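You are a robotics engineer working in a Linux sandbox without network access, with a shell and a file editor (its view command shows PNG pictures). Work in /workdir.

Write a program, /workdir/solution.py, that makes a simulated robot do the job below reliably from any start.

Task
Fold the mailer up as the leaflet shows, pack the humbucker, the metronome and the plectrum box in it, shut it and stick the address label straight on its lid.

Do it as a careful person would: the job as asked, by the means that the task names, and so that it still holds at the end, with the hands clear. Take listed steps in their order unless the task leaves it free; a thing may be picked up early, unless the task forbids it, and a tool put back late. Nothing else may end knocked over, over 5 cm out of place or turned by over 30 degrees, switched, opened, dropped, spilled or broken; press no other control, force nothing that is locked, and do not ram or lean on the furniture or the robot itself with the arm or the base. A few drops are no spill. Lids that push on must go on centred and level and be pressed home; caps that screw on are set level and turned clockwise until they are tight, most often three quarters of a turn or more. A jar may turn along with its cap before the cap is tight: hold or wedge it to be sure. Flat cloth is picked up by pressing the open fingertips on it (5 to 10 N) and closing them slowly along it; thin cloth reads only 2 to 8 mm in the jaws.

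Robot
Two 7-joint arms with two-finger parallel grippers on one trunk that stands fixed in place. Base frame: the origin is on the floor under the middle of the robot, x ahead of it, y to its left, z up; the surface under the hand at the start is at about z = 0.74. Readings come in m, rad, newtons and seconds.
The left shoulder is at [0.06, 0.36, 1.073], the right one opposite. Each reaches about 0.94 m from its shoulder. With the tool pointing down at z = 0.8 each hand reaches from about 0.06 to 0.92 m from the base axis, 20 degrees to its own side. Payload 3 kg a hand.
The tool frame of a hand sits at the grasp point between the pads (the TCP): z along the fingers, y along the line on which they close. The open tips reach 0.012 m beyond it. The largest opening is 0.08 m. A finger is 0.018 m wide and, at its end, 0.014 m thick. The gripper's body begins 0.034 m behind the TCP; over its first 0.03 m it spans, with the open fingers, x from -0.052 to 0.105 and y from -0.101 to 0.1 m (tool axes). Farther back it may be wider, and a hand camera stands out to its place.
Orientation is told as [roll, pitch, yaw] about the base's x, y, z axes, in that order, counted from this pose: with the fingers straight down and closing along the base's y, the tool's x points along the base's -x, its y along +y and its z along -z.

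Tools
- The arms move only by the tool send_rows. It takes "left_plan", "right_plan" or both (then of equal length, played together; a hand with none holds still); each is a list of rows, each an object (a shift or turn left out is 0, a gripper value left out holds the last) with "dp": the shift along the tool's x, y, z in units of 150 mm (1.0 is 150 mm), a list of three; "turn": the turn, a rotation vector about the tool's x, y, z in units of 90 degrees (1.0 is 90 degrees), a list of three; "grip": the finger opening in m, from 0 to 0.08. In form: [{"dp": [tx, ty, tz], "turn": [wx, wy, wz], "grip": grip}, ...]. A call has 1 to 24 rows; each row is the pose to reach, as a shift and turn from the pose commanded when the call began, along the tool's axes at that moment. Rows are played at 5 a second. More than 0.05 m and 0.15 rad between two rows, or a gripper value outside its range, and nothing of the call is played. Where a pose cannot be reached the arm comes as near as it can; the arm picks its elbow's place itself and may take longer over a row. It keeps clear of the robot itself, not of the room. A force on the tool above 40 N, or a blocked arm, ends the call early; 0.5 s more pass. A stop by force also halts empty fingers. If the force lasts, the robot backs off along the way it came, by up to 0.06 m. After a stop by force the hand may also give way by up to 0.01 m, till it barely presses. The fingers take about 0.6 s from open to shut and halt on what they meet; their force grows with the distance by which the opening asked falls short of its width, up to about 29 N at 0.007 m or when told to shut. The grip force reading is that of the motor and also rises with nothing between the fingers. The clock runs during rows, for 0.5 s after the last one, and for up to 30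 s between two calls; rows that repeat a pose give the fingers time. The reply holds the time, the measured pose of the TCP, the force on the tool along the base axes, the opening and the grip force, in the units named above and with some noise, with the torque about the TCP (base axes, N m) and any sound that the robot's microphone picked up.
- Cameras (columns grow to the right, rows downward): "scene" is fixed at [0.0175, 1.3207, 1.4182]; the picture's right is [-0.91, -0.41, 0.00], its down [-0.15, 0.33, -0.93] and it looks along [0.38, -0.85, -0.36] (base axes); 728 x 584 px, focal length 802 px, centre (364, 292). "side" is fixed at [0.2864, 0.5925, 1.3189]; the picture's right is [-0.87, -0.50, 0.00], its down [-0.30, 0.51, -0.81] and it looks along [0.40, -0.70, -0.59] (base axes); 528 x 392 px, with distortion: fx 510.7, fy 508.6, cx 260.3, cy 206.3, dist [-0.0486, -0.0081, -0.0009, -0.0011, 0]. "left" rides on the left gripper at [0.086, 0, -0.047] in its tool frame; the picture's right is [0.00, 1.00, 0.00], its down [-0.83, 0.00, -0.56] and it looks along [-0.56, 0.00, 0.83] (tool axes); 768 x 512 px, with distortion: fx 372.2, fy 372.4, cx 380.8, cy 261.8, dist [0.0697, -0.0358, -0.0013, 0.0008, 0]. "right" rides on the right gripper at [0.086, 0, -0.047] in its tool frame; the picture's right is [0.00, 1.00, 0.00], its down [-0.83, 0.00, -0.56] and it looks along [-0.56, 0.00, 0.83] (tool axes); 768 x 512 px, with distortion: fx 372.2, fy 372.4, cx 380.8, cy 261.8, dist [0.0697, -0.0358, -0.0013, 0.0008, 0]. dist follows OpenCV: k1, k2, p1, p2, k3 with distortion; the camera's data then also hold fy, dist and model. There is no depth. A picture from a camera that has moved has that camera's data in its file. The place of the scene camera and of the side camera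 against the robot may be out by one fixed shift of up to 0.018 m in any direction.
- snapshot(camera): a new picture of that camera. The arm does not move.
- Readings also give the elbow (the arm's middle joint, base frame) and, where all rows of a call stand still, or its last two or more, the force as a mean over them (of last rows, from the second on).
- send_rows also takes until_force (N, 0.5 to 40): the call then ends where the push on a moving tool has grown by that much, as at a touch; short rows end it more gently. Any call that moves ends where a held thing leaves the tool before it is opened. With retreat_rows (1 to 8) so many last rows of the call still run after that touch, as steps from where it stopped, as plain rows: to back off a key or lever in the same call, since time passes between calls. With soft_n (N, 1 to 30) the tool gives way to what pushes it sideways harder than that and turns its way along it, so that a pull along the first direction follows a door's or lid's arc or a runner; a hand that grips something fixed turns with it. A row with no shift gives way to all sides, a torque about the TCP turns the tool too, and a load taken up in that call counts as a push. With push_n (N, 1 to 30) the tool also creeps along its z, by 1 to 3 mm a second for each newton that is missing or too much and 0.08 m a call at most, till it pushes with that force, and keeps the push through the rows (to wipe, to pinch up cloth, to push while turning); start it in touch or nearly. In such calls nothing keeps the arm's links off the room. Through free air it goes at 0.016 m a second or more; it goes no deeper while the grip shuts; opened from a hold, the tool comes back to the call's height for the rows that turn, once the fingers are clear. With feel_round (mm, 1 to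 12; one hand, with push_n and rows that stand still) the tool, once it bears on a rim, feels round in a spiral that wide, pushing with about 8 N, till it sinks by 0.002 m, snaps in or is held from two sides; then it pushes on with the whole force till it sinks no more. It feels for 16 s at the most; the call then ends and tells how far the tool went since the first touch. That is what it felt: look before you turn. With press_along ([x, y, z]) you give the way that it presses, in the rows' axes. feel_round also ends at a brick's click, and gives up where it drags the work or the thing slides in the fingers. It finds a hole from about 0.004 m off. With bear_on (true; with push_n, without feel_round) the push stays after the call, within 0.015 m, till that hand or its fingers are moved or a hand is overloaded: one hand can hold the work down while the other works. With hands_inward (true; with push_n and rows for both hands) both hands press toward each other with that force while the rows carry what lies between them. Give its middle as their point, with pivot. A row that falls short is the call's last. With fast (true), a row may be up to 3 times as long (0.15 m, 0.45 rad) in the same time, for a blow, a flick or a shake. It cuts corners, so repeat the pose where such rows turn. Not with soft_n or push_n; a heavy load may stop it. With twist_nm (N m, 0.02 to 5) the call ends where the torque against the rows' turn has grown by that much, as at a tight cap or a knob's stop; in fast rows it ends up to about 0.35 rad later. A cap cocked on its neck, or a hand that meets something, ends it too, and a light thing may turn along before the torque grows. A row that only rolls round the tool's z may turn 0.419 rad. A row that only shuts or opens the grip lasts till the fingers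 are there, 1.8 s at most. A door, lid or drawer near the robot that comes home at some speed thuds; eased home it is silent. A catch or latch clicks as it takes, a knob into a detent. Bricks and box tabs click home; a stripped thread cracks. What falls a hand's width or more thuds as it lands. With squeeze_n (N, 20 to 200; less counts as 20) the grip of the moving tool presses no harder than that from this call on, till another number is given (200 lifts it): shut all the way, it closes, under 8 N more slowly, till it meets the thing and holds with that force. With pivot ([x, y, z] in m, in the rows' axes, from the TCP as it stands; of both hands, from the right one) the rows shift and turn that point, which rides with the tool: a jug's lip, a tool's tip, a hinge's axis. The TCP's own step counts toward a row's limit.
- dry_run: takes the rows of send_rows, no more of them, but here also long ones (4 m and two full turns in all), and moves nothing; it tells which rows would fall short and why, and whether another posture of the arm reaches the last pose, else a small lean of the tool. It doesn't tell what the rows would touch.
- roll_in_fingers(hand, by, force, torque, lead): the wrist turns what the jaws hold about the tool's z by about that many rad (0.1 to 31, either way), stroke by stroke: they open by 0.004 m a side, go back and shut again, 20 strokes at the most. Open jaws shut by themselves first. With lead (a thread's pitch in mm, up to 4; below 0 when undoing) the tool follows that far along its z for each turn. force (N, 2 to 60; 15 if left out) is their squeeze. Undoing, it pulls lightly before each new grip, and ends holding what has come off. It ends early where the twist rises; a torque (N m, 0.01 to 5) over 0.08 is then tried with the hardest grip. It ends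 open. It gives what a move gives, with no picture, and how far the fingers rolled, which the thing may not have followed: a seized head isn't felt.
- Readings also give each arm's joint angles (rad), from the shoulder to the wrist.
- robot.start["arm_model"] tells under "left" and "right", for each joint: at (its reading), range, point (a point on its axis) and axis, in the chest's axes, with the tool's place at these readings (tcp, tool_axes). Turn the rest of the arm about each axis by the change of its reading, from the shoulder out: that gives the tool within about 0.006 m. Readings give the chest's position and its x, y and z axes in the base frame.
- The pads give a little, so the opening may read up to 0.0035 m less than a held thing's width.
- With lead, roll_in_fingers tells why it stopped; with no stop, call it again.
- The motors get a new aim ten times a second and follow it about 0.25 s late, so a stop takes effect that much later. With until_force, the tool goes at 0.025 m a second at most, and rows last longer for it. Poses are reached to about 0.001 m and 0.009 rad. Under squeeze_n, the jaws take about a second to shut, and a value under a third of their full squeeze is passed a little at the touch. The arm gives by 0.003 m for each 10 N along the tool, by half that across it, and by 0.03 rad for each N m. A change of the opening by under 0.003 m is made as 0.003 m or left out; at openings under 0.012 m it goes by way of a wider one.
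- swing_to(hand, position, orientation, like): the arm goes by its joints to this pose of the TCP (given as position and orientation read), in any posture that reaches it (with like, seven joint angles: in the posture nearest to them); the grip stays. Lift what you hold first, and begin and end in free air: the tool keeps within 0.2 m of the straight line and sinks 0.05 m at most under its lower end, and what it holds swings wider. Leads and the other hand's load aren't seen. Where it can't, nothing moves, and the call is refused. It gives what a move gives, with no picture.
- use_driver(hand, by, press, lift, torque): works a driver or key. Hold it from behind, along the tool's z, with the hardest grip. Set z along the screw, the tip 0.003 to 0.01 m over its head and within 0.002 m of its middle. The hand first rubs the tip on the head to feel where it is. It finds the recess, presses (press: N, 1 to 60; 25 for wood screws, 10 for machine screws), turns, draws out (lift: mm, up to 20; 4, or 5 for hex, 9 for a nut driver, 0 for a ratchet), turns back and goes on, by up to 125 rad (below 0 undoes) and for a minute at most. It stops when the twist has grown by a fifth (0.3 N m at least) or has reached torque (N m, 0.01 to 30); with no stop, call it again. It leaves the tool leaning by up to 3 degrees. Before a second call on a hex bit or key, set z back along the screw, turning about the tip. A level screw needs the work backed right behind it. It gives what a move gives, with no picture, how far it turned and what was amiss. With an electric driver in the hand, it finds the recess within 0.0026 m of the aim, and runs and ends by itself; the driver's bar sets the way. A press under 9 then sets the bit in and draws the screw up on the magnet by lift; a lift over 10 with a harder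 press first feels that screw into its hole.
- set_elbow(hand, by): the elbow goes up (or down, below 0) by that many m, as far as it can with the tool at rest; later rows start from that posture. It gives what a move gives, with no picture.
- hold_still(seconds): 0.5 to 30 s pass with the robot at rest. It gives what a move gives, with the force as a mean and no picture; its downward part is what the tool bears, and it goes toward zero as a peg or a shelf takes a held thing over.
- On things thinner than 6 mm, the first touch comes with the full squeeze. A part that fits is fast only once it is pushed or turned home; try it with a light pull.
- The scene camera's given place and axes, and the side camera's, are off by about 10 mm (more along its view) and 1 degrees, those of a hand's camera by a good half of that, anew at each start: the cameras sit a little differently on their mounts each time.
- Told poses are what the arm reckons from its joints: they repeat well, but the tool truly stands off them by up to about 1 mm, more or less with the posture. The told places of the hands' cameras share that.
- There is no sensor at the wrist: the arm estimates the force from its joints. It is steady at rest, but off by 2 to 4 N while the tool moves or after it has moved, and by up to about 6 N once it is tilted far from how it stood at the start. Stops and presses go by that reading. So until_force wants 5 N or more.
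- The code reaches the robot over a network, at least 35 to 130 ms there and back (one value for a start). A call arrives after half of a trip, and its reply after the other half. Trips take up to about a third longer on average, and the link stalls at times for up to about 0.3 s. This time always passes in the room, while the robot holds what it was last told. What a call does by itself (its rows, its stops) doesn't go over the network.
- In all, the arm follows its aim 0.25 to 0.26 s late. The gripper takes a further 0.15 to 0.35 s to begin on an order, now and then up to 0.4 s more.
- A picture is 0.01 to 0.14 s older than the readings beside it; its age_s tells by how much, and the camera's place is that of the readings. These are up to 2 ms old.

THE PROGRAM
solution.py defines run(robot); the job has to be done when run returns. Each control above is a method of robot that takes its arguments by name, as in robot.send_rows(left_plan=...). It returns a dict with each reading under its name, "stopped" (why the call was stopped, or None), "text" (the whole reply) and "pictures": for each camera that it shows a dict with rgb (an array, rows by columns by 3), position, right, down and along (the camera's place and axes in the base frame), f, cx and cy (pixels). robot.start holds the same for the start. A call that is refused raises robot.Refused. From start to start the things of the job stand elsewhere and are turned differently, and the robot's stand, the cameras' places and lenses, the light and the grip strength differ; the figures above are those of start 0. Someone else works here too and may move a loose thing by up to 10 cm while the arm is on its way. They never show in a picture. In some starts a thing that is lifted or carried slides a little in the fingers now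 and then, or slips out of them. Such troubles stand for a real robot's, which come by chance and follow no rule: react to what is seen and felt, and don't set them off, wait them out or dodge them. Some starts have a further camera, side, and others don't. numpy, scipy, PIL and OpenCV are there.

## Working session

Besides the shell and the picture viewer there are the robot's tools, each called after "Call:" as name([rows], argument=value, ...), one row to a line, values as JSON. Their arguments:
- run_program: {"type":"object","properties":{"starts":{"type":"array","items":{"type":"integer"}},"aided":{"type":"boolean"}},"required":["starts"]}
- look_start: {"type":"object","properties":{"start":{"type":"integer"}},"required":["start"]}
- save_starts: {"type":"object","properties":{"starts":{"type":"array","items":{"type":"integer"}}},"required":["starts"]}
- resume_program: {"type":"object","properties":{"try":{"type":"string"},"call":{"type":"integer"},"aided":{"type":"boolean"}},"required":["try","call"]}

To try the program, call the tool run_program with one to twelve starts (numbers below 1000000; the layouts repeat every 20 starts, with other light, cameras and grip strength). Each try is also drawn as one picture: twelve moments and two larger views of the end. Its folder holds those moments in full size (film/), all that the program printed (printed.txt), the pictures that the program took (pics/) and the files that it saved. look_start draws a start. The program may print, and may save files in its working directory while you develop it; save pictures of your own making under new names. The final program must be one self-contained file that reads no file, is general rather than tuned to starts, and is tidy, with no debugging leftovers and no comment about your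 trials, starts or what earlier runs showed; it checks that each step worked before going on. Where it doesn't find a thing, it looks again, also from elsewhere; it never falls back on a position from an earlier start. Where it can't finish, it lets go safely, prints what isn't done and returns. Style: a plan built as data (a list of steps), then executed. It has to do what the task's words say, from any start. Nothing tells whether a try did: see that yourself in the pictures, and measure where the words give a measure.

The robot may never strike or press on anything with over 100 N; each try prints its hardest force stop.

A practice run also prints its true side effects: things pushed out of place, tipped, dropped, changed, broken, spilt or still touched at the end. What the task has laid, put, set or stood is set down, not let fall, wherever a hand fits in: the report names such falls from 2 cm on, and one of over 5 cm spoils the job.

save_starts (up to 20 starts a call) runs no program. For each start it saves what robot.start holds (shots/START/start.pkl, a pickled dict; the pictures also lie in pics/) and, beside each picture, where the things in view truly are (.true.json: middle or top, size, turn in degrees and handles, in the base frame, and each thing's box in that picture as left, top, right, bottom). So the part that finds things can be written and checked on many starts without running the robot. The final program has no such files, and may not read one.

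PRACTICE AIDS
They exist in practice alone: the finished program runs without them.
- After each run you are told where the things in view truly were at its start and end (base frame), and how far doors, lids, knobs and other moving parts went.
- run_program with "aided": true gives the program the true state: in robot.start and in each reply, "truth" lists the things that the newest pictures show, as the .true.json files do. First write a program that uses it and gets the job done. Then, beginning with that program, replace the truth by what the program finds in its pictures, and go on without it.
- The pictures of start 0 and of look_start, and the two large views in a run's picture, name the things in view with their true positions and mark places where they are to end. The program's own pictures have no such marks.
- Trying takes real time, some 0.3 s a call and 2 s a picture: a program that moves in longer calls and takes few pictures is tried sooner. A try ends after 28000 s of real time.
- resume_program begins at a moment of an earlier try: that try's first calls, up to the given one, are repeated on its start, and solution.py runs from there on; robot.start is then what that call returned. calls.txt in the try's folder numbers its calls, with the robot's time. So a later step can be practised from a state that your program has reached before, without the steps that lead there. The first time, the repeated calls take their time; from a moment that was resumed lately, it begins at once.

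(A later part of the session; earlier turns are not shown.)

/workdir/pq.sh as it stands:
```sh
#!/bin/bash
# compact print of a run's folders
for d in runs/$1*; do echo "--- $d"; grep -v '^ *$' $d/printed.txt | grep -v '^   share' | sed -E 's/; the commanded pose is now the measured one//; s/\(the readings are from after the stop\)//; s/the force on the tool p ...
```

Call:
run_program(starts=[101,102,117,138,105,116,111,132], aided=true)

```text
start 101: the program ran to its end; ended at 1058 s after 640 calls; force stops 0; side effects: po label is still touched; picture: runs/078_start101/film.png
truly, at the start (base frame, m): mailer middle [0.521, -0.017, 0.741], turned -91.0 degrees; humbucker middle [0.586, 0.334, 0.75], turned 125.0 degrees; mailer inside top [0.525, -0.018, 0.743], turned -91.0 degrees; metronome middle [0.635, 0.218, 0.749], turned 26.0 degrees; plectrum box middle [0.737, 0.343, 0.749], turned 141.0 degrees; address label middle [0.647, -0.33, 0.816], turned -109.0 degrees; mailer right lid wing middle [0.673, -0.127, 0.741], turned to 0.0 degrees (shut 90.0, open 0.0); mailer right back ear middle [0.595, -0.137, 0.741], turned to 0.0 degrees (shut 90.0, open 0.0); label feeder middle [0.697, -0.347, 0.777], turned -109.0 degrees; mailer right wall top middle [0.517, -0.172, 0.741], turned to 0.0 degrees (shut 90.0, open 0.0); mailer right outer wall middle [0.518, -0.142, 0.741], turned to -0.0 degrees (shut 90.0, open 0.0); mailer right inner wall middle [0.516, -0.201, 0.741], turned to 0.0 degrees (shut 90.0, open 0.0); mailer lid middle [0.675, -0.021, 0.741], turned to -0.0 degrees (shut 90.0, open 0.0); mailer back wall middle [0.599, -0.019, 0.741], turned to -0.0 degrees (shut 90.0, open 0.0); mailer left inner wall middle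 [0.526, 0.166, 0.741], turned to 0.0 degrees (shut 90.0, open 0.0); mailer tuck flap middle [0.748, -0.023, 0.741], turned to -0.0 degrees (shut 90.0, open 0.0)
truly, at the end (base frame, m): mailer middle [0.525, 0.059, 0.741], turned -92.0 degrees; humbucker middle [0.528, 0.101, 0.753], turned 178.0 degrees; mailer inside top [0.529, 0.059, 0.743], turned -92.0 degrees; metronome middle [0.545, 0.031, 0.752], turned 87.0 degrees; plectrum box middle [0.504, 0.031, 0.752], turned 88.0 degrees; address label middle [0.467, -0.2, 1.0], turned 180.0 degrees; mailer left wall top middle [0.528, 0.154, 0.794], turned to 93.6 degrees (shut 90.0, open 0.0); mailer left front ear middle [0.498, 0.155, 0.767], turned to 89.4 degrees (shut 90.0, open 0.0); mailer left lid wing middle [0.528, 0.145, 0.773], turned to 93.7 degrees (shut 90.0, open 0.0); mailer left outer wall middle [0.528, 0.157, 0.768], turned to 89.5 degrees (shut 90.0, open 0.0); mailer left inner wall middle [0.528, 0.15, 0.768], turned to 85.7 degrees (shut 90.0, open 0.0); mailer left back ear middle [0.556, 0.153, 0.766], turned to 89.4 degrees (shut 90.0, open 0.0); mailer lid middle [0.525, 0.059, 0.792], turned to 91.4 degrees (shut 90.0, open 0.0); mailer right wall top middle [0.522, -0.036, 0.795], turned to 80.3 degrees (shut 90.0, open 0.0); mailer front wall middle [0.473, 0.06, 0.768], turned to 89.3 degrees (shut 90.0, open 0.0); mailer tuck flap middle [0.476, 0.06, 0.767], turned to 88.1 degrees (shut 90.0, open 0.0)
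truly, parts that move: mailer right lid wing turns from 90 (shut) to 0 (open) degrees: 0 at the start, 0 to 162.9 on the way, 95.9 at the end; mailer right back ear turns from 90 (shut) to 0 (open) degrees: 0 at the start, -1 to 150.5 on the way, 89.5 at the end; mailer right wall top turns from 90 (shut) to 0 (open) degrees: 0 at the start, 0 to 99.5 on the way, 80.3 at the end; mailer right outer wall turns from 90 (shut) to 0 (open) degrees: -0 at the start, -0 to 90.5 on the way, 89.5 at the end; mailer right inner wall turns from 90 (shut) to 0 (open) degrees: 0 at the start, 0 to 105.6 on the way, 98.8 at the end; mailer lid turns from 90 (shut) to 0 (open) degrees: -0 at the start, -0 to 91.4 on the way, 91.4 at the end; mailer back wall turns from 90 (shut) to 0 (open) degrees: -0 at the start, -0.2 to 91.3 on the way, 91.2 at the end; mailer left inner wall turns from 90 (shut) to 0 (open) degrees: 0 at the start, -0.3 to 111.2 on the way, 85.7 at the end

start 102: the program ran to its end; ended at 1103 s after 647 calls; force stops 0; side effects: none; picture: runs/078_start102/film.png
truly, at the start (base frame, m): mailer middle [0.535, -0.042, 0.741], turned 113.0 degrees; humbucker middle [0.409, 0.287, 0.75], turned -94.0 degrees; mailer inside top [0.531, -0.044, 0.743], turned 113.0 degrees; metronome middle [0.547, 0.25, 0.749], turned -79.0 degrees; plectrum box middle [0.701, 0.053, 0.749], turned -112.0 degrees; address label middle [0.676, -0.323, 0.816], turned -82.0 degrees; mailer left back ear middle [0.511, -0.18, 0.741], turned to 0.0 degrees (shut 90.0, open 0.0); power plug middle [0.587, 0.351, 0.745], turned 90.0 degrees; power lead middle [0.475, 0.372, 0.742]; mailer left lid wing middle [0.434, -0.201, 0.741], turned to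 0.0 degrees (shut 90.0, open 0.0); mailer left outer wall middle [0.584, -0.157, 0.741], turned to -0.0 degrees (shut 90.0, open 0.0); power plug middle [0.587, 0.393, 0.745], turned 90.0 degrees; mailer left wall top middle [0.596, -0.184, 0.741], turned to -0.0 degrees (shut 90.0, open 0.0); mailer left inner wall middle [0.608, -0.211, 0.741], turned to -0.0 degrees (shut 90.0, open 0.0); mailer back wall middle [0.463, -0.073, 0.741], turned to -0.0 degrees (shut 90.0, open 0.0); patch plug middle [0.594, 0.437, 0.746], turned 90.0 degrees
truly, at the end (base frame, m): mailer middle [0.51, 0.062, 0.741], turned -92.0 degrees; humbucker middle [0.515, 0.103, 0.753], turned -2.0 degrees; mailer inside top [0.514, 0.062, 0.743], turned -92.0 degrees; metronome middle [0.531, 0.034, 0.752], turned -92.0 degrees; plectrum box middle [0.489, 0.035, 0.752], turned -92.0 degrees; address label middle [0.506, 0.045, 0.794], turned -92.0 degrees; mailer right wall top middle [0.506, -0.033, 0.795], turned to 88.4 degrees (shut 90.0, open 0.0); mailer right outer wall middle [0.506, -0.036, 0.768], turned to 89.5 degrees (shut 90.0, open 0.0); mailer right lid wing middle [0.507, -0.023, 0.773], turned to 95.5 degrees (shut 90.0, open 0.0); mailer right inner wall middle [0.506, -0.029, 0.769], turned to 90.8 degrees (shut 90.0, open 0.0); mailer right back ear middle [0.535, -0.034, 0.766], turned to 89.4 degrees (shut 90.0, open 0.0); mailer right front ear middle [0.477, -0.032, 0.767], turned to 89.4 degrees (shut 90.0, open 0.0); mailer lid middle [0.51, 0.062, 0.792], turned to 91.5 degrees (shut 90.0, open 0.0); patch plug middle [0.594, 0.437, 0.746], turned 90.0 degrees; patch lead middle [0.473, 0.459, 0.743]; patch plug middle [0.594, 0.479, 0.746], turned 90.0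 degrees
truly, parts that move: mailer left back ear turns from 90 (shut) to 0 (open) degrees: 0 at the start, -4.9 to 140.7 on the way, 89.4 at the end; mailer left lid wing turns from 90 (shut) to 0 (open) degrees: 0 at the start, -0.5 to 159.2 on the way, 93.9 at the end; mailer left outer wall turns from 90 (shut) to 0 (open) degrees: -0 at the start, -0.1 to 90.5 on the way, 89.5 at the end; mailer left wall top turns from 90 (shut) to 0 (open) degrees: -0 at the start, -0.4 to 95.8 on the way, 94.7 at the end; mailer left inner wall turns from 90 (shut) to 0 (open) degrees: -0 at the start, -0.2 to 109.7 on the way, 84.5 at the end; mailer back wall turns from 90 (shut) to 0 (open) degrees: -0 at the start, -0.8 to 91.5 on the way, 91.2 at the end; mailer lid turns from 90 (shut) to 0 (open) degrees: -0 at the start, -0.2 to 91.5 on the way, 91.5 at the end; mailer left front ear turns from 90 (shut) to 0 (open) degrees: -0 at the start, -2.1 to 149.8 on the way, 89.4 at the end

start 117: the program ran to its end; ended at 1156 s after 663 calls; force stops 0; side effects: none; picture: runs/078_start117/film.png
truly, at the start (base frame, m): mailer middle [0.646, -0.035, 0.741], turned 134.0 degrees; humbucker middle [0.68, 0.312, 0.75], turned 30.0 degrees; mailer inside top [0.644, -0.037, 0.743], turned 134.0 degrees; metronome middle [0.712, 0.18, 0.749], turned -88.0 degrees; plectrum box middle [0.616, 0.187, 0.749], turned -34.0 degrees; address label middle [0.607, -0.364, 0.816], turned -114.0 degrees; mailer right inner wall middle [0.518, 0.097, 0.741], turned to 0.0 degrees (shut 90.0, open 0.0); mailer right wall top middle [0.538, 0.076, 0.741], turned to 0.0 degrees (shut 90.0, open 0.0); mailer right front ear middle [0.619, 0.103, 0.741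], turned to -0.0 degrees (shut 90.0, open 0.0); mailer tuck flap middle [0.484, -0.193, 0.741], turned to -0.0 degrees (shut 90.0, open 0.0); mailer lid middle [0.536, -0.143, 0.741], turned to -0.0 degrees (shut 90.0, open 0.0); power lead middle [0.575, 0.472, 0.742]; mailer right outer wall middle [0.559, 0.055, 0.741], turned to -0.0 degrees (shut 90.0, open 0.0); mailer left lid wing middle [0.61, -0.219, 0.741], turned to 0.0 degrees (shut 90.0, open 0.0); mailer right lid wing middle [0.461, -0.067, 0.741], turned to 0.0 degrees (shut 90.0, open 0.0); mailer back wall middle [0.59, -0.089, 0.741], turned to -0.0 degrees (shut 90.0, open 0.0)
truly, at the end (base frame, m): mailer middle [0.523, 0.06, 0.741], turned -92.0 degrees; humbucker middle [0.525, 0.1, 0.753], turned -3.0 degrees; plectrum box middle [0.498, 0.031, 0.752], turned -92.0 degrees; address label middle [0.52, 0.042, 0.794], turned -92.0 degrees; mailer right wall top middle [0.52, -0.035, 0.795], turned to 88.4 degrees (shut 90.0, open 0.0); mailer right outer wall middle [0.52, -0.038, 0.768], turned to 89.5 degrees (shut 90.0, open 0.0); mailer right lid wing middle [0.521, -0.025, 0.773], turned to 94.6 degrees (shut 90.0, open 0.0); mailer right inner wall middle [0.52, -0.031, 0.769], turned to 90.8 degrees (shut 90.0, open 0.0); mailer lid middle [0.524, 0.06, 0.792], turned to 91.5 degrees (shut 90.0, open 0.0); power lead middle [0.575, 0.472, 0.742]; mailer front wall middle [0.471, 0.062, 0.768], turned to 89.3 degrees (shut 90.0, open 0.0); mailer back wall middle [0.574, 0.058, 0.768], turned to 91.2 degrees (shut 90.0, open 0.0); mailer tuck flap middle [0.474, 0.062, 0.767], turned to 88.0 degrees (shut 90.0, open 0.0); patch lead middle [0.573, 0.558, 0.743]; power plug middle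 [0.687, 0.451, 0.745], turned 90.0 degrees; power plug middle [0.687, 0.493, 0.745], turned 90.0 degrees
truly, parts that move: mailer right inner wall turns from 90 (shut) to 0 (open) degrees: 0 at the start, 0 to 108.3 on the way, 90.8 at the end; mailer right wall top turns from 90 (shut) to 0 (open) degrees: 0 at the start, -0.1 to 99.3 on the way, 88.4 at the end; mailer right front ear turns from 90 (shut) to 0 (open) degrees: -0 at the start, -0.6 to 152.9 on the way, 89.4 at the end; mailer tuck flap turns from 90 (shut) to 0 (open) degrees: -0 at the start, -1 to 118.5 on the way, 88 at the end; mailer lid turns from 90 (shut) to 0 (open) degrees: -0 at the start, -0.2 to 91.5 on the way, 91.5 at the end; mailer right outer wall turns from 90 (shut) to 0 (open) degrees: -0 at the start, -0 to 90.5 on the way, 89.5 at the end; mailer left lid wing turns from 90 (shut) to 0 (open) degrees: 0 at the start, -0.2 to 161 on the way, 94.7 at the end; mailer right lid wing turns from 90 (shut) to 0 (open) degrees: 0 at the start, 0 to 160.5 on the way, 94.6 at the end

start 138: the program ran to its end; ended at 1110 s after 671 calls; force stops 0; side effects: none; picture: runs/078_start138/film.png
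truly, at the start (base frame, m): mailer middle [0.435, 0.085, 0.741], turned -160.0 degrees; humbucker middle [0.349, 0.23, 0.75], turned -87.0 degrees; mailer inside top [0.437, 0.081, 0.743], turned -160.0 degrees; metronome middle [0.416, 0.315, 0.749], turned -84.0 degrees; plectrum box middle [0.304, 0.37, 0.749], turned 167.0 degrees; address label middle [0.423, -0.335, 0.816], turned -93.0 degrees; mailer lid middle [0.488, -0.061, 0.741], turned to -0.0 degrees (shut 90.0, open 0.0); mailer tuck flap middle [0.513, -0.129, 0.741], turned to -0.0 degrees (shut 90.0, open 0.0); mailer left lid wing middle [0.588, -0.025, 0.741], turned to 0.0 degrees (shut 90.0, open 0.0); mailer back wall middle [0.462, 0.011, 0.741], turned to -0.0 degrees (shut 90.0, open 0.0); mailer right lid wing middle [0.389, -0.097, 0.741], turned to 0.0 degrees (shut 90.0, open 0.0); power plug middle [0.487, 0.451, 0.745], turned 90.0 degrees; mailer left back ear middle [0.572, 0.053, 0.741], turned to 0.0 degrees (shut 90.0, open 0.0); power plug middle [0.487, 0.493, 0.745], turned 90.0 degrees; mailer right back ear middle [0.351, -0.027, 0.741], turned to 0.0 degrees (shut 90.0, open 0.0); power lead middle [0.375, 0.472, 0.742]
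truly, at the end (base frame, m): mailer middle [0.515, 0.061, 0.741], turned -91.0 degrees; humbucker middle [0.516, 0.103, 0.753], turned -1.0 degrees; mailer inside top [0.519, 0.061, 0.743], turned -91.0 degrees; metronome middle [0.535, 0.032, 0.752], turned -91.0 degrees; plectrum box middle [0.492, 0.034, 0.752], turned -91.0 degrees; address label middle [0.51, 0.044, 0.794], turned -91.0 degrees; mailer right wall top middle [0.513, -0.034, 0.795], turned to 88.0 degrees (shut 90.0, open 0.0); mailer right outer wall middle [0.512, -0.038, 0.768], turned to 89.5 degrees (shut 90.0, open 0.0); mailer right lid wing middle [0.513, -0.025, 0.773], turned to 95.1 degrees (shut 90.0, open 0.0); mailer right inner wall middle [0.513, -0.031, 0.769], turned to 91.2 degrees (shut 90.0, open 0.0); mailer right front ear middle [0.483, -0.034, 0.767], turned to 89.4 degrees (shut 90.0, open 0.0); mailer right back ear middle [0.541, -0.035, 0.766], turned to 89.4 degrees (shut 90.0, open 0.0); mailer lid middle [0.515, 0.061, 0.792], turned to 91.5 degrees (shut 90.0, open 0.0); label feeder middle [0.476, -0.338, 0.777], turned -93.0 degrees; power plug middle [0.487, 0.451, 0.745], turned 90.0 degrees; power plug middle [0.487, 0.493, 0.745], turned 90.0 degrees
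truly, parts that move: mailer lid turns from 90 (shut) to 0 (open) degrees: -0 at the start, -0 to 91.5 on the way, 91.5 at the end; mailer tuck flap turns from 90 (shut) to 0 (open) degrees: -0 at the start, -1.1 to 114.8 on the way, 88 at the end; mailer left lid wing turns from 90 (shut) to 0 (open) degrees: 0 at the start, -1.6 to 163.2 on the way, 93.5 at the end; mailer back wall turns from 90 (shut) to 0 (open) degrees: -0 at the start, -0.1 to 91.3 on the way, 91.2 at the end; mailer right lid wing turns from 90 (shut) to 0 (open) degrees: 0 at the start, 0 to 161.1 on the way, 95.1 at the end; mailer left back ear turns from 90 (shut) to 0 (open) degrees: 0 at the start, -5.1 to 138.1 on the way, 89.4 at the end; mailer right back ear turns from 90 (shut) to 0 (open) degrees: 0 at the start, -1 to 145.9 on the way, 89.4 at the end; mailer left outer wall turns from 90 (shut) to 0 (open) degrees: -0 at the start, -0 to 90.6 on the way, 89.5 at the end

start 105: the program ran to its end; ended at 1051 s after 656 calls; force stops 1, the hardest at 40 N; side effects: none; picture: runs/078_start105/film.png
truly, at the start (base frame, m): mailer middle [0.435, -0.168, 0.741], turned -80.0 degrees; humbucker middle [0.404, 0.271, 0.75], turned 83.0 degrees; mailer inside top [0.439, -0.168, 0.743], turned -80.0 degrees; metronome middle [0.59, 0.14, 0.749], turned 119.0 degrees; plectrum box middle [0.439, 0.181, 0.749], turned -26.0 degrees; address label middle [0.362, -0.435, 0.816], turned -105.0 degrees; mailer right outer wall middle [0.457, -0.291, 0.741], turned to -0.0 degrees (shut 90.0, open 0.0); mailer right wall top middle [0.462, -0.321, 0.741], turned to -0.0 degrees (shut 90.0, open 0.0); mailer right back ear middle [0.531, -0.27, 0.741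], turned to 0.0 degrees (shut 90.0, open 0.0); mailer right front ear middle [0.38, -0.297, 0.741], turned to -0.0 degrees (shut 90.0, open 0.0); mailer right inner wall middle [0.467, -0.349, 0.741], turned to 0.0 degrees (shut 90.0, open 0.0); mailer back wall middle [0.512, -0.155, 0.741], turned to -0.0 degrees (shut 90.0, open 0.0); mailer front wall middle [0.358, -0.182, 0.741], turned to 0.0 degrees (shut 90.0, open 0.0); label feeder middle [0.413, -0.449, 0.777], turned -105.0 degrees; mailer right lid wing middle [0.606, -0.246, 0.741], turned to 0.0 degrees (shut 90.0, open 0.0); mailer lid middle [0.587, -0.141, 0.741], turned to -0.0 degrees (shut 90.0, open 0.0)
truly, at the end (base frame, m): mailer middle [0.505, -0.068, 0.741], turned -99.0 degrees; humbucker middle [0.518, -0.001, 0.753], turned 172.0 degrees; mailer inside top [0.509, -0.068, 0.743], turned -99.0 degrees; metronome middle [0.496, 0.275, 0.749], turned 87.0 degrees; plectrum box middle [0.72, 0.18, 0.749], turned 37.0 degrees; address label middle [0.362, -0.435, 0.816], turned -105.0 degrees; mailer right lid wing middle [0.526, -0.178, 0.843], turned to -0.8 degrees (shut 90.0, open 0.0); mailer tuck flap middle [0.522, -0.07, 0.912], turned to 0.6 degrees (shut 90.0, open 0.0); mailer right wall top middle [0.491, -0.162, 0.795], turned to 82.9 degrees (shut 90.0, open 0.0); mailer lid middle [0.542, -0.073, 0.842], turned to 17.1 degrees (shut 90.0, open 0.0); mailer right outer wall middle [0.49, -0.165, 0.768], turned to 89.5 degrees (shut 90.0, open 0.0); mailer right inner wall middle [0.491, -0.158, 0.77], turned to 96.3 degrees (shut 90.0, open 0.0); mailer right back ear middle [0.52, -0.166, 0.767], turned to 89.4 degrees (shut 90.0, open 0.0); mailer right front ear middle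 [0.461, -0.157, 0.767], turned to 89.4 degrees (shut 90.0, open 0.0); mailer left lid wing middle [0.558, 0.032, 0.843], turned to 0.7 degrees (shut 90.0, open 0.0); power plug middle [0.487, 0.351, 0.745], turned 90.0 degrees
truly, parts that move: mailer right outer wall turns from 90 (shut) to 0 (open) degrees: -0 at the start, -0 to 90.5 on the way, 89.5 at the end; mailer right wall top turns from 90 (shut) to 0 (open) degrees: -0 at the start, -0 to 99.4 on the way, 82.9 at the end; mailer right back ear turns from 90 (shut) to 0 (open) degrees: 0 at the start, -0.9 to 146.8 on the way, 89.4 at the end; mailer right front ear turns from 90 (shut) to 0 (open) degrees: -0 at the start, -0.1 to 150.2 on the way, 89.4 at the end; mailer right inner wall turns from 90 (shut) to 0 (open) degrees: 0 at the start, -0.1 to 106.7 on the way, 96.3 at the end; mailer back wall turns from 90 (shut) to 0 (open) degrees: -0 at the start, -0.2 to 90.6 on the way, 89.4 at the end; mailer front wall turns from 90 (shut) to 0 (open) degrees: 0 at the start, -2.5 to 135.2 on the way, 89.3 at the end; mailer right lid wing turns from 90 (shut) to 0 (open) degrees: 0 at the start, -0.9 to 0 on the way, -0.8 at the end

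start 116: the program ran to its end; ended at 1334 s after 795 calls; force stops 0; side effects: none; picture: runs/078_start116/film.png
truly, at the start (base frame, m): mailer middle [0.567, -0.014, 0.741], turned 96.0 degrees; humbucker middle [0.402, 0.231, 0.75], turned -131.0 degrees; mailer inside top [0.563, -0.014, 0.743], turned 96.0 degrees; metronome middle [0.55, 0.338, 0.749], turned 68.0 degrees; plectrum box middle [0.652, 0.234, 0.749], turned -86.0 degrees; address label middle [0.423, -0.272, 0.816], turned -91.0 degrees; label feeder middle [0.476, -0.273, 0.777], turned -91.0 degrees; mailer left wall top middle [0.582, -0.168, 0.741], turned to -0.0 degrees (shut 90.0, open 0.0); mailer left inner wall middle [0.585, -0.197, 0.741], turned to 0.0 degrees (shut 90.0, open 0.0); mailer left outer wall middle [0.579, -0.138, 0.741], turned to -0.0 degrees (shut 90.0, open 0.0); mailer left back ear middle [0.502, -0.138, 0.741], turned to 0.0 degrees (shut 90.0, open 0.0); mailer left front ear middle [0.654, -0.123, 0.741], turned to -0.0 degrees (shut 90.0, open 0.0); mailer left lid wing middle [0.423, -0.134, 0.741], turned to 0.0 degrees (shut 90.0, open 0.0); mailer back wall middle [0.489, -0.021, 0.741], turned to -0.0 degrees (shut 90.0, open 0.0); mailer front wall middle [0.644, -0.006, 0.741], turned to 0.0 degrees (shut 90.0, open 0.0); mailer lid middle [0.413, -0.029, 0.741], turned to -0.0 degrees (shut 90.0, open 0.0)
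truly, at the end (base frame, m): mailer middle [0.509, 0.061, 0.741], turned -92.0 degrees; humbucker middle [0.513, 0.105, 0.753], turned 177.0 degrees; mailer inside top [0.513, 0.061, 0.743], turned -92.0 degrees; metronome middle [0.528, 0.033, 0.752], turned 88.0 degrees; plectrum box middle [0.488, 0.032, 0.752], turned 88.0 degrees; address label middle [0.503, 0.043, 0.794], turned -99.0 degrees; mailer left wall top middle [0.512, 0.156, 0.794], turned to 94.7 degrees (shut 90.0, open 0.0); label feeder middle [0.476, -0.273, 0.777], turned -91.0 degrees; mailer left lid wing middle [0.513, 0.147, 0.773], turned to 94.2 degrees (shut 90.0, open 0.0); mailer left outer wall middle [0.512, 0.159, 0.768], turned to 89.5 degrees (shut 90.0, open 0.0); mailer left front ear middle [0.483, 0.157, 0.767], turned to 89.4 degrees (shut 90.0, open 0.0); mailer left inner wall middle [0.512, 0.152, 0.768], turned to 84.5 degrees (shut 90.0, open 0.0); mailer left back ear middle [0.541, 0.155, 0.766], turned to 89.4 degrees (shut 90.0, open 0.0); mailer lid middle [0.509, 0.061, 0.792], turned to 91.5 degrees (shut 90.0, open 0.0); mailer right wall top middle [0.505, -0.034, 0.795], turned to 89.6 degrees (shut 90.0, open 0.0); mailer front wall middle [0.457, 0.063, 0.768], turned to 89.3 degrees (shut 90.0, open 0.0)
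truly, parts that move: mailer left wall top turns from 90 (shut) to 0 (open) degrees: -0 at the start, -0.4 to 95.7 on the way, 94.7 at the end; mailer left inner wall turns from 90 (shut) to 0 (open) degrees: 0 at the start, -0.3 to 108.8 on the way, 84.5 at the end; mailer left outer wall turns from 90 (shut) to 0 (open) degrees: -0 at the start, -0.2 to 90.5 on the way, 89.5 at the end; mailer left back ear turns from 90 (shut) to 0 (open) degrees: 0 at the start, -5.1 to 141.2 on the way, 89.4 at the end; mailer left front ear turns from 90 (shut) to 0 (open) degrees: -0 at the start, -2 to 150.6 on the way, 89.4 at the end; mailer left lid wing turns from 90 (shut) to 0 (open) degrees: 0 at the start, 0 to 163 on the way, 94.2 at the end; mailer back wall turns from 90 (shut) to 0 (open) degrees: -0 at the start, -1.1 to 91.4 on the way, 91.2 at the end; mailer front wall turns from 90 (shut) to 0 (open) degrees: 0 at the start, -3.5 to 135.4 on the way, 89.3 at the end

start 111: the program ran to its end; ended at 1214 s after 742 calls; force stops 0; side effects: none; picture: runs/078_start111/film.png
truly, at the start (base frame, m): mailer middle [0.375, 0.01, 0.741], turned -116.0 degrees; humbucker middle [0.59, 0.361, 0.75], turned 70.0 degrees; mailer inside top [0.378, 0.008, 0.743], turned -116.0 degrees; metronome middle [0.535, 0.266, 0.749], turned -12.0 degrees; plectrum box middle [0.439, 0.265, 0.749], turned -18.0 degrees; address label middle [0.543, -0.342, 0.816], turned -123.0 degrees; mailer right lid wing middle [0.469, -0.153, 0.741], turned to 0.0 degrees (shut 90.0, open 0.0); mailer tuck flap middle [0.58, -0.088, 0.741], turned to -0.0 degrees (shut 90.0, open 0.0); mailer lid middle [0.514, -0.057, 0.741], turned to -0.0 degrees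 (shut 90.0, open 0.0); mailer right back ear middle [0.393, -0.129, 0.741], turned to 0.0 degrees (shut 90.0, open 0.0); mailer left inner wall middle [0.454, 0.176, 0.741], turned to 0.0 degrees (shut 90.0, open 0.0); mailer left wall top middle [0.442, 0.15, 0.741], turned to -0.0 degrees (shut 90.0, open 0.0); mailer back wall middle [0.445, -0.024, 0.741], turned to -0.0 degrees (shut 90.0, open 0.0); mailer left outer wall middle [0.429, 0.123, 0.741], turned to -0.0 degrees (shut 90.0, open 0.0); label feeder middle [0.587, -0.371, 0.777], turned -123.0 degrees; mailer left front ear middle [0.356, 0.149, 0.741], turned to -0.0 degrees (shut 90.0, open 0.0)
truly, at the end (base frame, m): mailer middle [0.502, 0.063, 0.741], turned -93.0 degrees; mailer inside top [0.506, 0.062, 0.743], turned -93.0 degrees; metronome middle [0.521, 0.034, 0.752], turned 87.0 degrees; plectrum box middle [0.478, 0.035, 0.752], turned 87.0 degrees; address label middle [0.497, 0.047, 0.794], turned -93.0 degrees; mailer right wall top middle [0.497, -0.032, 0.795], turned to 81.6 degrees (shut 90.0, open 0.0); mailer right outer wall middle [0.497, -0.036, 0.768], turned to 89.5 degrees (shut 90.0, open 0.0); mailer right lid wing middle [0.498, -0.023, 0.773], turned to 93.7 degrees (shut 90.0, open 0.0); mailer right inner wall middle [0.497, -0.029, 0.77], turned to 97.5 degrees (shut 90.0, open 0.0); mailer right front ear middle [0.467, -0.031, 0.767], turned to 89.4 degrees (shut 90.0, open 0.0); mailer right back ear middle [0.525, -0.034, 0.766], turned to 89.5 degrees (shut 90.0, open 0.0); mailer lid middle [0.502, 0.063, 0.792], turned to 91.5 degrees (shut 90.0, open 0.0); power plug middle [0.487, 0.451, 0.745], turned 90.0 degrees; power plug middle [0.487, 0.493,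 0.745], turned 90.0 degrees; mailer front wall middle [0.45, 0.065, 0.768], turned to 89.3 degrees (shut 90.0, open 0.0); mailer tuck flap middle [0.453, 0.065, 0.767], turned to 88.0 degrees (shut 90.0, open 0.0)
truly, parts that move: mailer right lid wing turns from 90 (shut) to 0 (open) degrees: 0 at the start, 0 to 160.2 on the way, 93.7 at the end; mailer tuck flap turns from 90 (shut) to 0 (open) degrees: -0 at the start, -1.2 to 116.4 on the way, 88 at the end; mailer lid turns from 90 (shut) to 0 (open) degrees: -0 at the start, -0 to 91.5 on the way, 91.5 at the end; mailer right back ear turns from 90 (shut) to 0 (open) degrees: 0 at the start, -0.9 to 145.3 on the way, 89.5 at the end; mailer left inner wall turns from 90 (shut) to 0 (open) degrees: 0 at the start, -0.3 to 108.7 on the way, 84.5 at the end; mailer left wall top turns from 90 (shut) to 0 (open) degrees: -0 at the start, -0.4 to 95.9 on the way, 94.7 at the end; mailer back wall turns from 90 (shut) to 0 (open) degrees: -0 at the start, -0.2 to 91.4 on the way, 91.2 at the end; mailer left outer wall turns from 90 (shut) to 0 (open) degrees: -0 at the start, -0.1 to 90.6 on the way, 89.5 at the end

start 132: the program ran to its end; ended at 1078 s after 629 calls; force stops 0; side effects: none; picture: runs/078_start132/film.png
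truly, at the start (base frame, m): mailer middle [0.44, -0.079, 0.741], turned -95.0 degrees; humbucker middle [0.542, 0.253, 0.75], turned -136.0 degrees; mailer inside top [0.444, -0.079, 0.743], turned -95.0 degrees; metronome middle [0.426, 0.338, 0.749], turned -162.0 degrees; plectrum box middle [0.648, 0.252, 0.749], turned 49.0 degrees; address label middle [0.587, -0.417, 0.816], turned -60.0 degrees; mailer right back ear middle [0.507, -0.202, 0.741], turned to 0.0 degrees (shut 90.0, open 0.0); mailer right wall top middle [0.428, -0.233, 0.741], turned to 0.0 degrees (shut 90.0, open 0.0); mailer right outer wall middle [0.43, -0.204, 0.741], turned to -0.0 degrees (shut 90.0, open 0.0); mailer left inner wall middle [0.455, 0.104, 0.741], turned to 0.0 degrees (shut 90.0, open 0.0); mailer right inner wall middle [0.425, -0.262, 0.741], turned to 0.0 degrees (shut 90.0, open 0.0); mailer right lid wing middle [0.586, -0.197, 0.741], turned to 0.0 degrees (shut 90.0, open 0.0); power lead middle [0.475, 0.422, 0.742]; mailer left wall top middle [0.453, 0.075, 0.741], turned to -0.0 degrees (shut 90.0, open 0.0); power plug middle [0.587, 0.401, 0.745], turned 90.0 degrees; mailer right front ear middle [0.354, -0.19, 0.741], turned to -0.0 degrees (shut 90.0, open 0.0)
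truly, at the end (base frame, m): mailer middle [0.515, 0.059, 0.741], turned -90.0 degrees; humbucker middle [0.52, 0.102, 0.753], turned 179.0 degrees; mailer inside top [0.519, 0.058, 0.743], turned -90.0 degrees; metronome middle [0.536, 0.031, 0.752], turned -92.0 degrees; plectrum box middle [0.494, 0.03, 0.752], turned 89.0 degrees; address label middle [0.512, 0.043, 0.794], turned -90.0 degrees; mailer right wall top middle [0.515, -0.037, 0.795], turned to 89.0 degrees (shut 90.0, open 0.0); mailer right outer wall middle [0.515, -0.04, 0.768], turned to 89.5 degrees (shut 90.0, open 0.0); mailer right lid wing middle [0.515, -0.027, 0.773], turned to 95.2 degrees (shut 90.0, open 0.0); mailer right inner wall middle [0.515, -0.033, 0.769], turned to 90.2 degrees (shut 90.0, open 0.0); mailer right front ear middle [0.485, -0.036, 0.767], turned to 89.4 degrees (shut 90.0, open 0.0); mailer right back ear middle [0.543, -0.037, 0.766], turned to 89.4 degrees (shut 90.0, open 0.0); mailer lid middle [0.516, 0.059, 0.792], turned to 91.5 degrees (shut 90.0, open 0.0); power lead middle [0.475, 0.422, 0.742]; power plug middle [0.587, 0.443, 0.745], turned 90.0 degrees; mailer back wall middle [0.566, 0.058, 0.768], turned to 91.2 degrees (shut 90.0, open 0.0)
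truly, parts that move: mailer right back ear turns from 90 (shut) to 0 (open) degrees: 0 at the start, -1 to 146.2 on the way, 89.4 at the end; mailer right wall top turns from 90 (shut) to 0 (open) degrees: 0 at the start, 0 to 98.5 on the way, 89 at the end; mailer right outer wall turns from 90 (shut) to 0 (open) degrees: -0 at the start, -0 to 90.5 on the way, 89.5 at the end; mailer left inner wall turns from 90 (shut) to 0 (open) degrees: 0 at the start, -0.3 to 109 on the way, 84.5 at the end; mailer right inner wall turns from 90 (shut) to 0 (open) degrees: 0 at the start, 0 to 108.5 on the way, 90.2 at the end; mailer right lid wing turns from 90 (shut) to 0 (open) degrees: 0 at the start, 0 to 162 on the way, 95.2 at the end; mailer left wall top turns from 90 (shut) to 0 (open) degrees: -0 at the start, -0.4 to 95.2 on the way, 94.7 at the end; mailer right front ear turns from 90 (shut) to 0 (open) degrees: -0 at the start, -0.1 to 151.9 on the way, 89.4 at the end
```

```bash
cd /workdir; for s in 101 105 116; do ./pq.sh 078_start$s 200 | awk '/== 8 /{p=1} /^---/{print} p' ; done; for s in 102 117 138 111 132; do ./pq.sh 078_start$s 200 | grep -v '^   mailer\|^==\|humb \[\|edge\|true label\|click' ; done
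```

```text
--- runs/078_start101
== 8 fold and lock the right end (call 236, t 408)
   [273] fold_end/lock_end: stopped in row 10 (right hand): the held thing left the tool
   [275] fold_end/lock_end:  heard: click
   mailer [521.3  60.1 -90.4] err [ 0.3  1.1 -0.4] bw89/89 fw93/90 l5/6 rwt90/80 riw90/99 | 
== 9 pack the humbucker (call 291, t 506)
   mailer [521.9  61.6 -90.4] err [ 0.9  0.6 -0.4] l6/6 bw89/89 fw94/90 rwt90/80 riw90/99 | 
   humb [524.2 103.1  -0.4] true [525. 102. 180.] metr [711.  240.   -7.4] true [711. 239.  83.] plec [736.4 343.   51. ] true [737. 343. 141.] addr [ 645.  -327.4 -108.8] true [ 647. -330. -109.]
== 10 pack the metronome (call 321, t 549)
   [331] pack/fetch/put_down: stopped in row 1 (left hand): the held thing left the tool
   mailer [521.9  61.9 -90.4] err [ 0.9  0.9 -0.4] l6/6 bw89/89 fw94/90 rwt90/80 riw90/99 | 
   humb [524.2 103.1  -0.4] true [525. 102. 180.] metr [543.6  34.2  -0.4] true [542.  33.  89.] plec [736.4 343.   51. ] true [737. 343. 141.] addr [ 645.  -327.4 -108.8] true [ 647. -330. -109.]
== 11 pack the plectrum box (call 369, t 619)
   mailer [521.9  61.9 -90.4] err [ 0.9  0.9 -0.4] l6/6 bw89/89 fw94/90 rwt90/80 riw90/99 | 
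   humb [524.2 103.1  -0.4] true [525. 102. 180.] metr [543.6  34.2  -0.4] true [542.  33.  89.] plec [499.7  34.   -0.4] true [502.  32.  89.] addr [ 645.  -327.4 -108.8] true [ 647. -330. -109.]
== 12 fold the lid's left wing (call 399, t 664)
   mailer [523.1  61.1 -90.3] err [ 1.1  1.1 -0.3] l4/6 llw94/94 bw90/89 fw94/90 rwt90/80 riw90/99 | 
== 13 fold the lid's right wing (call 429, t 722)
   mailer [524.2  60.9 -90.4] err [ 1.2  1.9 -0.4] l4/6 rlw95/96 llw94/94 bw90/89 fw94/90 rwt90/80 riw90/99 | 
== 14 crease the tuck flap (call 459, t 776)
   mailer [524.7  60.1 -90.3] err [ 0.7  1.1 -0.3] l5/6 tf26/26 rlw95/96 llw95/94 bw90/89 fw94/90 rwt90/80 riw90/99 | 
== 15 fold the tuck flap (call 485, t 822)
   mailer [524.8  60.  -90.3] err [ 0.8  1.  -0.3] l5/6 tf49/49 rlw95/96 llw95/94 bw90/89 fw94/90 rwt90/80 riw90/99 | 
== 16 shut the lid (call 510, t 863)
   [531] shut_lid: stopped in row 1 (right hand): the held thing left the tool
   mailer [522.7  60.8 -91.2] err [ 0.7  1.8 -0.2] l91/90 tf90/90 rlw90/96 llw90/94 bw92/91 fw94/89 rwt90/80 riw90/99 | 
== 17 lay the label on the lid (call 549, t 929)
   label in hand [520.2  41.5 -91.4] meant [518.4  43.9 -91.2]
   true label {'centre': [0.521, 0.042, 0.806], 'yaw': -91.0, 'tilt': 1, 'foot_top_z': [0.795, 0.818]}
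   label on lid None {'centre': [0.535, 0.085, 0.919], 'yaw': 89.0, 'tilt': 89, 'foot_top_z': [0.872, 0.966]}
Trouble while trying to lay the label on the lid: the label is not in sight
   label on lid None {'centre': [0.527, 0.081, 0.92], 'yaw': -179.0, 'tilt': 85, 'foot_top_z': [0.877, 0.962]}
Trouble while trying to lay the label on the lid: the label is not in sight
   label on lid None {'centre': [0.532, 0.083, 0.919], 'yaw': 175.0, 'tilt': 92, 'foot_top_z': [0.874, 0.964]}
   mailer [522.7  60.8 -91.2] err [-2.3  1.8  0.8] l91/91 tf90/88 rlw90/96 llw90/94 bw92/91 fw94/89 rwt90/80 riw90/99 | 
   humb [524.2 103.1  -0.4] true [528. 101. 178.] metr [543.6  34.2  -0.4] true [545.  31.  87.] plec [499.7  34.   -0.4] true [504.  31.  88.] addr [ 647.9 -328.3 -109.3] true [532.  83. 175.]
Not done: lay the label on the lid, press the label on straight
--- runs/078_start105
== 8 fold and lock the right end (call 314, t 537)
   [351] fold_end/lock_end: stopped in row 10 (right hand): the held thing left the tool
   [354] fold_end/lock_end: stopped in row 4 (right hand): 40 N 
Trouble while trying to fold and lock the right end: stopped in row 4 (right hand): 40 N 
   [396] fold_end/lock_end/roll_side_wall:  heard: click
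   mailer [505.8  60.7 -90. ] err [ 0.8  1.7 -0. ] rwt90/81 riw90/98 bw89/89 fw94/90 l5/6 | 
== 9 pack the humbucker (call 414, t 708)
   mailer [505.7  62.3 -90.5] err [-0.3  1.3 -0.5] l5/6 rwt90/81 riw90/98 bw90/89 fw94/90 | 
   humb [508.1 103.8  -0.5] true [510. 104. 180.] metr [661.3 219.8  -7.6] true [663. 220.  82.] plec [719.1 180.8 -52.8] true [720. 180.  37.] addr [ 361.8 -434.4 -105.2] true [ 362. -435. -105.]
== 10 pack the metronome (call 446, t 758)
Trouble while trying to pack the metronome: the metronome was not set down in the box
Trouble while trying to pack the metronome: the metronome was not set down in the box
Trouble while trying to pack the metronome: the metronome was not set down in the box
   mailer [505.6 -65.8 -98.4] err [0.6 2.2 0.6] l17/17 rwt90/83 riw90/96 bw90/89 fw93/89 | 
   humb [508.1 103.8  -0.5] true [518.  -1. 172.] metr [494.7 275.3  -3.4] true [496. 275.  87.] plec [719.1 180.8 -52.8] true [720. 180.  37.] addr [ 361.8 -434.4 -105.2] true [ 362. -435. -105.]
Not done: pack the metronome, pack the plectrum box, fold the lid's left wing, fold the lid's right wing, crease the tuck flap, fold the tuck flap, shut the lid, lay the label on the lid, press the la
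--- runs/078_start116
== 8 fold and lock the right end (call 340, t 615)
   [385] fold_end/lock_end:  heard: click
   mailer [510.3  59.2 -90.1] err [ 0.3 -0.8 -0.1] bw90/89 fw93/90 l5/6 | 
== 9 pack the humbucker (call 401, t 722)
   mailer [510.1  58.9 -90.1] err [ 0.1 -1.1 -0.1] l5/6 bw90/89 fw93/90 | 
   humb [512.2 100.4  -0.1] true [ 513.  101. -180.] metr [570.6 349.8 -97.6] true [571. 349.  -8.] plec [700.6 271.4  59.9] true [701. 271. 150.] addr [ 423.4 -272.6  -90.7] true [ 423. -272.  -91.]
== 10 pack the metronome (call 431, t 766)
   mailer [510.   59.1 -90.2] err [-0.  -0.9 -0.2] l5/6 bw89/89 fw93/90 | 
   humb [512.2 100.4  -0.1] true [513. 105. 179.] metr [531.9  31.5  -0.2] true [531.  33.  90.] plec [700.6 271.4  59.9] true [701. 271. 150.] addr [ 423.4 -272.6  -90.7] true [ 423. -272.  -91.]
== 11 pack the plectrum box (call 466, t 821)
   mailer [510.   59.  -90.2] err [-0.  -1.  -0.2] l5/6 bw89/89 fw93/90 | 
   humb [512.2 100.4  -0.1] true [513. 105. 179.] metr [531.9  31.5  -0.2] true [531.  33.  90.] plec [487.9  31.1  -0.2] true [490.  30.  90.] addr [ 423.4 -272.6  -90.7] true [ 423. -272.  -91.]
== 12 fold the lid's left wing (call 496, t 865)
   mailer [509.   58.6 -90.1] err [ 0.  -1.4 -0.1] l5/6 llw94/94 bw90/89 fw94/90 | 
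== 13 fold the lid's right wing (call 526, t 924)
   mailer [509.5  58.  -90.4] err [ 0.5 -2.  -0.4] l5/6 rlw95/95 llw95/94 bw90/89 fw93/90 | 
== 14 crease the tuck flap (call 556, t 977)
   mailer [509.5  58.2 -90.5] err [ 0.5 -0.8 -0.5] l5/6 tf26/25 rlw95/95 llw95/94 bw89/89 fw93/90 liw90/84 | 
== 15 fold the tuck flap (call 582, t 1023)
   mailer [509.4  58.  -90.6] err [ 0.4 -2.  -0.6] l5/6 tf51/49 rlw95/95 llw95/94 bw90/89 fw93/90 liw90/84 | 
== 16 shut the lid (call 607, t 1063)
   mailer [507.5  58.8 -91.1] err [-0.5 -1.2 -0.1] l91/91 tf90/89 rlw90/95 llw90/94 bw92/91 fw91/89 liw90/84 | 
== 17 lay the label on the lid (call 645, t 1128)
   label in hand [502.6  41.2 -90.5] meant [503.2  41.9 -91.1]
   true label {'centre': [0.503, 0.044, 0.804], 'yaw': -90.0, 'tilt': 3, 'foot_top_z': [0.793, 0.816]}
   label on lid [501.4  42.4 -99.6] {'centre': [0.502, 0.042, 0.794], 'yaw': -99.0, 'tilt': 3, 'foot_top_z': [0.792, 0.796]}
   mailer [507.5  58.8 -91.1] err [ 0.5 -1.2  0.9] l91/91 tf90/88 rlw90/95 llw90/94 bw92/91 fw91/89 liw90/84 | 
   humb [512.2 100.4  -0.1] true [512. 104. 177.] metr [531.9  31.5  -0.2] true [527.  32.  88.] plec [487.9  31.1  -0.2] true [486.  31.  88.] addr [ 423.3 -273.6  -90.5] true [502.  42. -99.]
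== 18 press the label on straight (call 673, t 1179)
   label on lid [501.4  42.4 -99.6] {'centre': [0.502, 0.042, 0.794], 'yaw': -99.0, 'tilt': 3, 'foot_top_z': [0.792, 0.796]}
   label on lid [501.5  42.6 -99.5] {'centre': [0.502, 0.043, 0.794], 'yaw': -99.0, 'tilt': 3, 'foot_top_z': [0.792, 0.796]}
   label on lid [501.7  42.5 -99.5] {'centre': [0.502, 0.043, 0.794], 'yaw': -99.0, 'tilt': 3, 'foot_top_z': [0.792, 0.796]}
   label on lid [502.3  42.7 -99.4] {'centre': [0.503, 0.043, 0.794], 'yaw': -99.0, 'tilt': 3, 'foot_top_z': [0.792, 0.796]}
   label on lid [502.   42.7 -99.4] {'centre': [0.503, 0.043, 0.794], 'yaw': -99.0, 'tilt': 3, 'foot_top_z': [0.792, 0.796]}
   label on lid [502.6  42.9 -99.4] {'centre': [0.503, 0.043, 0.794], 'yaw': -99.0, 'tilt': 3, 'foot_top_z': [0.792, 0.796]}
   mailer [507.5  58.8 -91.1] err [-1.5 -2.2  0.9] l91/92 tf90/88 rlw90/95 llw90/94 bw92/91 fw91/89 liw90/84 | 
   humb [512.2 100.4  -0.1] true [513. 105. 177.] metr [531.9  31.5  -0.2] true [528.  33.  88.] plec [487.9  31.1  -0.2] true [488.  32.  88.] addr [ 423.3 -273.6  -90.5] true [503.  43. -99.]
Not done: press the label on straight
--- runs/078_start102
   [305] fold_end/lock_end/roll_side_wall: stopped in row 1 (right hand): the held thing left the tool
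   [307] fold_end/lock_end: stopped in row 10 (right hand): the held thing left the tool
   [564] shut_lid: stopped in row 1 (right hand): the held thing left the tool
   label in hand [506.1  44.1 -91.3] meant [507.1  44.1 -91.4]
   label on lid [504.9  45.5 -91.8] {'centre': [0.505, 0.045, 0.794], 'yaw': -92.0, 'tilt': 3, 'foot_top_z': [0.792, 0.795]}
   label on lid [504.9  45.5 -91.8] {'centre': [0.505, 0.045, 0.794], 'yaw': -92.0, 'tilt': 3, 'foot_top_z': [0.792, 0.795]}
   label on lid [505.4  45.7 -91.8] {'centre': [0.506, 0.045, 0.794], 'yaw': -92.0, 'tilt': 3, 'foot_top_z': [0.792, 0.795]}
The mailer is packed, shut and labelled.
--- runs/078_start117
   [582] shut_lid: stopped in row 1 (right hand): the held thing left the tool
   label in hand [517.2  40.8 -91.8] meant [517.3  40.9 -91.7]
   label on lid [518.9  41.5 -91.8] {'centre': [0.519, 0.042, 0.794], 'yaw': -92.0, 'tilt': 3, 'foot_top_z': [0.792, 0.796]}
   label on lid [518.9  41.5 -91.8] {'centre': [0.519, 0.042, 0.794], 'yaw': -92.0, 'tilt': 3, 'foot_top_z': [0.792, 0.796]}
   label on lid [519.1  41.6 -91.7] {'centre': [0.52, 0.042, 0.794], 'yaw': -92.0, 'tilt': 3, 'foot_top_z': [0.792, 0.795]}
The mailer is packed, shut and labelled.
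--- runs/078_start138
   [237] fold_end/lock_end/square_up: stopped in row 3 (left hand): the held thing left the tool
   [306] fold_end/lock_end: stopped in row 10 (right hand): the held thing left the tool
   [308] fold_end/lock_end: stopped in row 4 (right hand): the held thing left the tool
   [587] shut_lid: stopped in row 1 (right hand): the held thing left the tool
   [590] shut_lid: stopped in row 1 (right hand): the held thing left the tool
   label in hand [507.7  42.6 -90.9] meant [507.4  41.4 -91. ]
   label on lid [509.5  42.8 -91.1] {'centre': [0.51, 0.044, 0.794], 'yaw': -91.0, 'tilt': 3, 'foot_top_z': [0.792, 0.795]}
   label on lid [509.5  42.8 -91.1] {'centre': [0.51, 0.044, 0.794], 'yaw': -91.0, 'tilt': 3, 'foot_top_z': [0.792, 0.795]}
   label on lid [509.9  43.2 -91.1] {'centre': [0.51, 0.044, 0.794], 'yaw': -91.0, 'tilt': 3, 'foot_top_z': [0.792, 0.795]}
The mailer is packed, shut and labelled.
--- runs/078_start111
   [620] shut_lid: stopped in row 2 (right hand): the held thing left the tool
   label in hand [492.   45.6 -93.1] meant [492.   46.  -92.6]
   label on lid [493.8  48.  -93.3] {'centre': [0.497, 0.047, 0.794], 'yaw': -93.0, 'tilt': 3, 'foot_top_z': [0.792, 0.796]}
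   label on lid [493.8  47.9 -93.3] {'centre': [0.497, 0.047, 0.794], 'yaw': -93.0, 'tilt': 3, 'foot_top_z': [0.792, 0.796]}
   label on lid [493.7  48.2 -93.2] {'centre': [0.497, 0.047, 0.794], 'yaw': -93.0, 'tilt': 3, 'foot_top_z': [0.792, 0.795]}
The mailer is packed, shut and labelled.
--- runs/078_start132
   [224] fold_end/lock_end/square_up: stopped in row 3 (left hand): the held thing left the tool
   [543] shut_lid: stopped in row 2 (right hand): the held thing left the tool
   [546] shut_lid: stopped in row 1 (right hand): the held thing left the tool
   [548] shut_lid: stopped in row 1 (right hand): the held thing left the tool
   label in hand [514.2  38.7 -88.6] meant [512.   41.8 -90.4]
   label on lid [511.6  42.8 -90. ] {'centre': [0.512, 0.043, 0.794], 'yaw': -90.0, 'tilt': 3, 'foot_top_z': [0.792, 0.795]}
   label on lid [511.6  42.7 -90. ] {'centre': [0.512, 0.043, 0.794], 'yaw': -90.0, 'tilt': 3, 'foot_top_z': [0.792, 0.795]}
   label on lid [511.8  42.8 -89.9] {'centre': [0.512, 0.043, 0.794], 'yaw': -90.0, 'tilt': 3, 'foot_top_z': [0.792, 0.795]}
The mailer is packed, shut and labelled.
```

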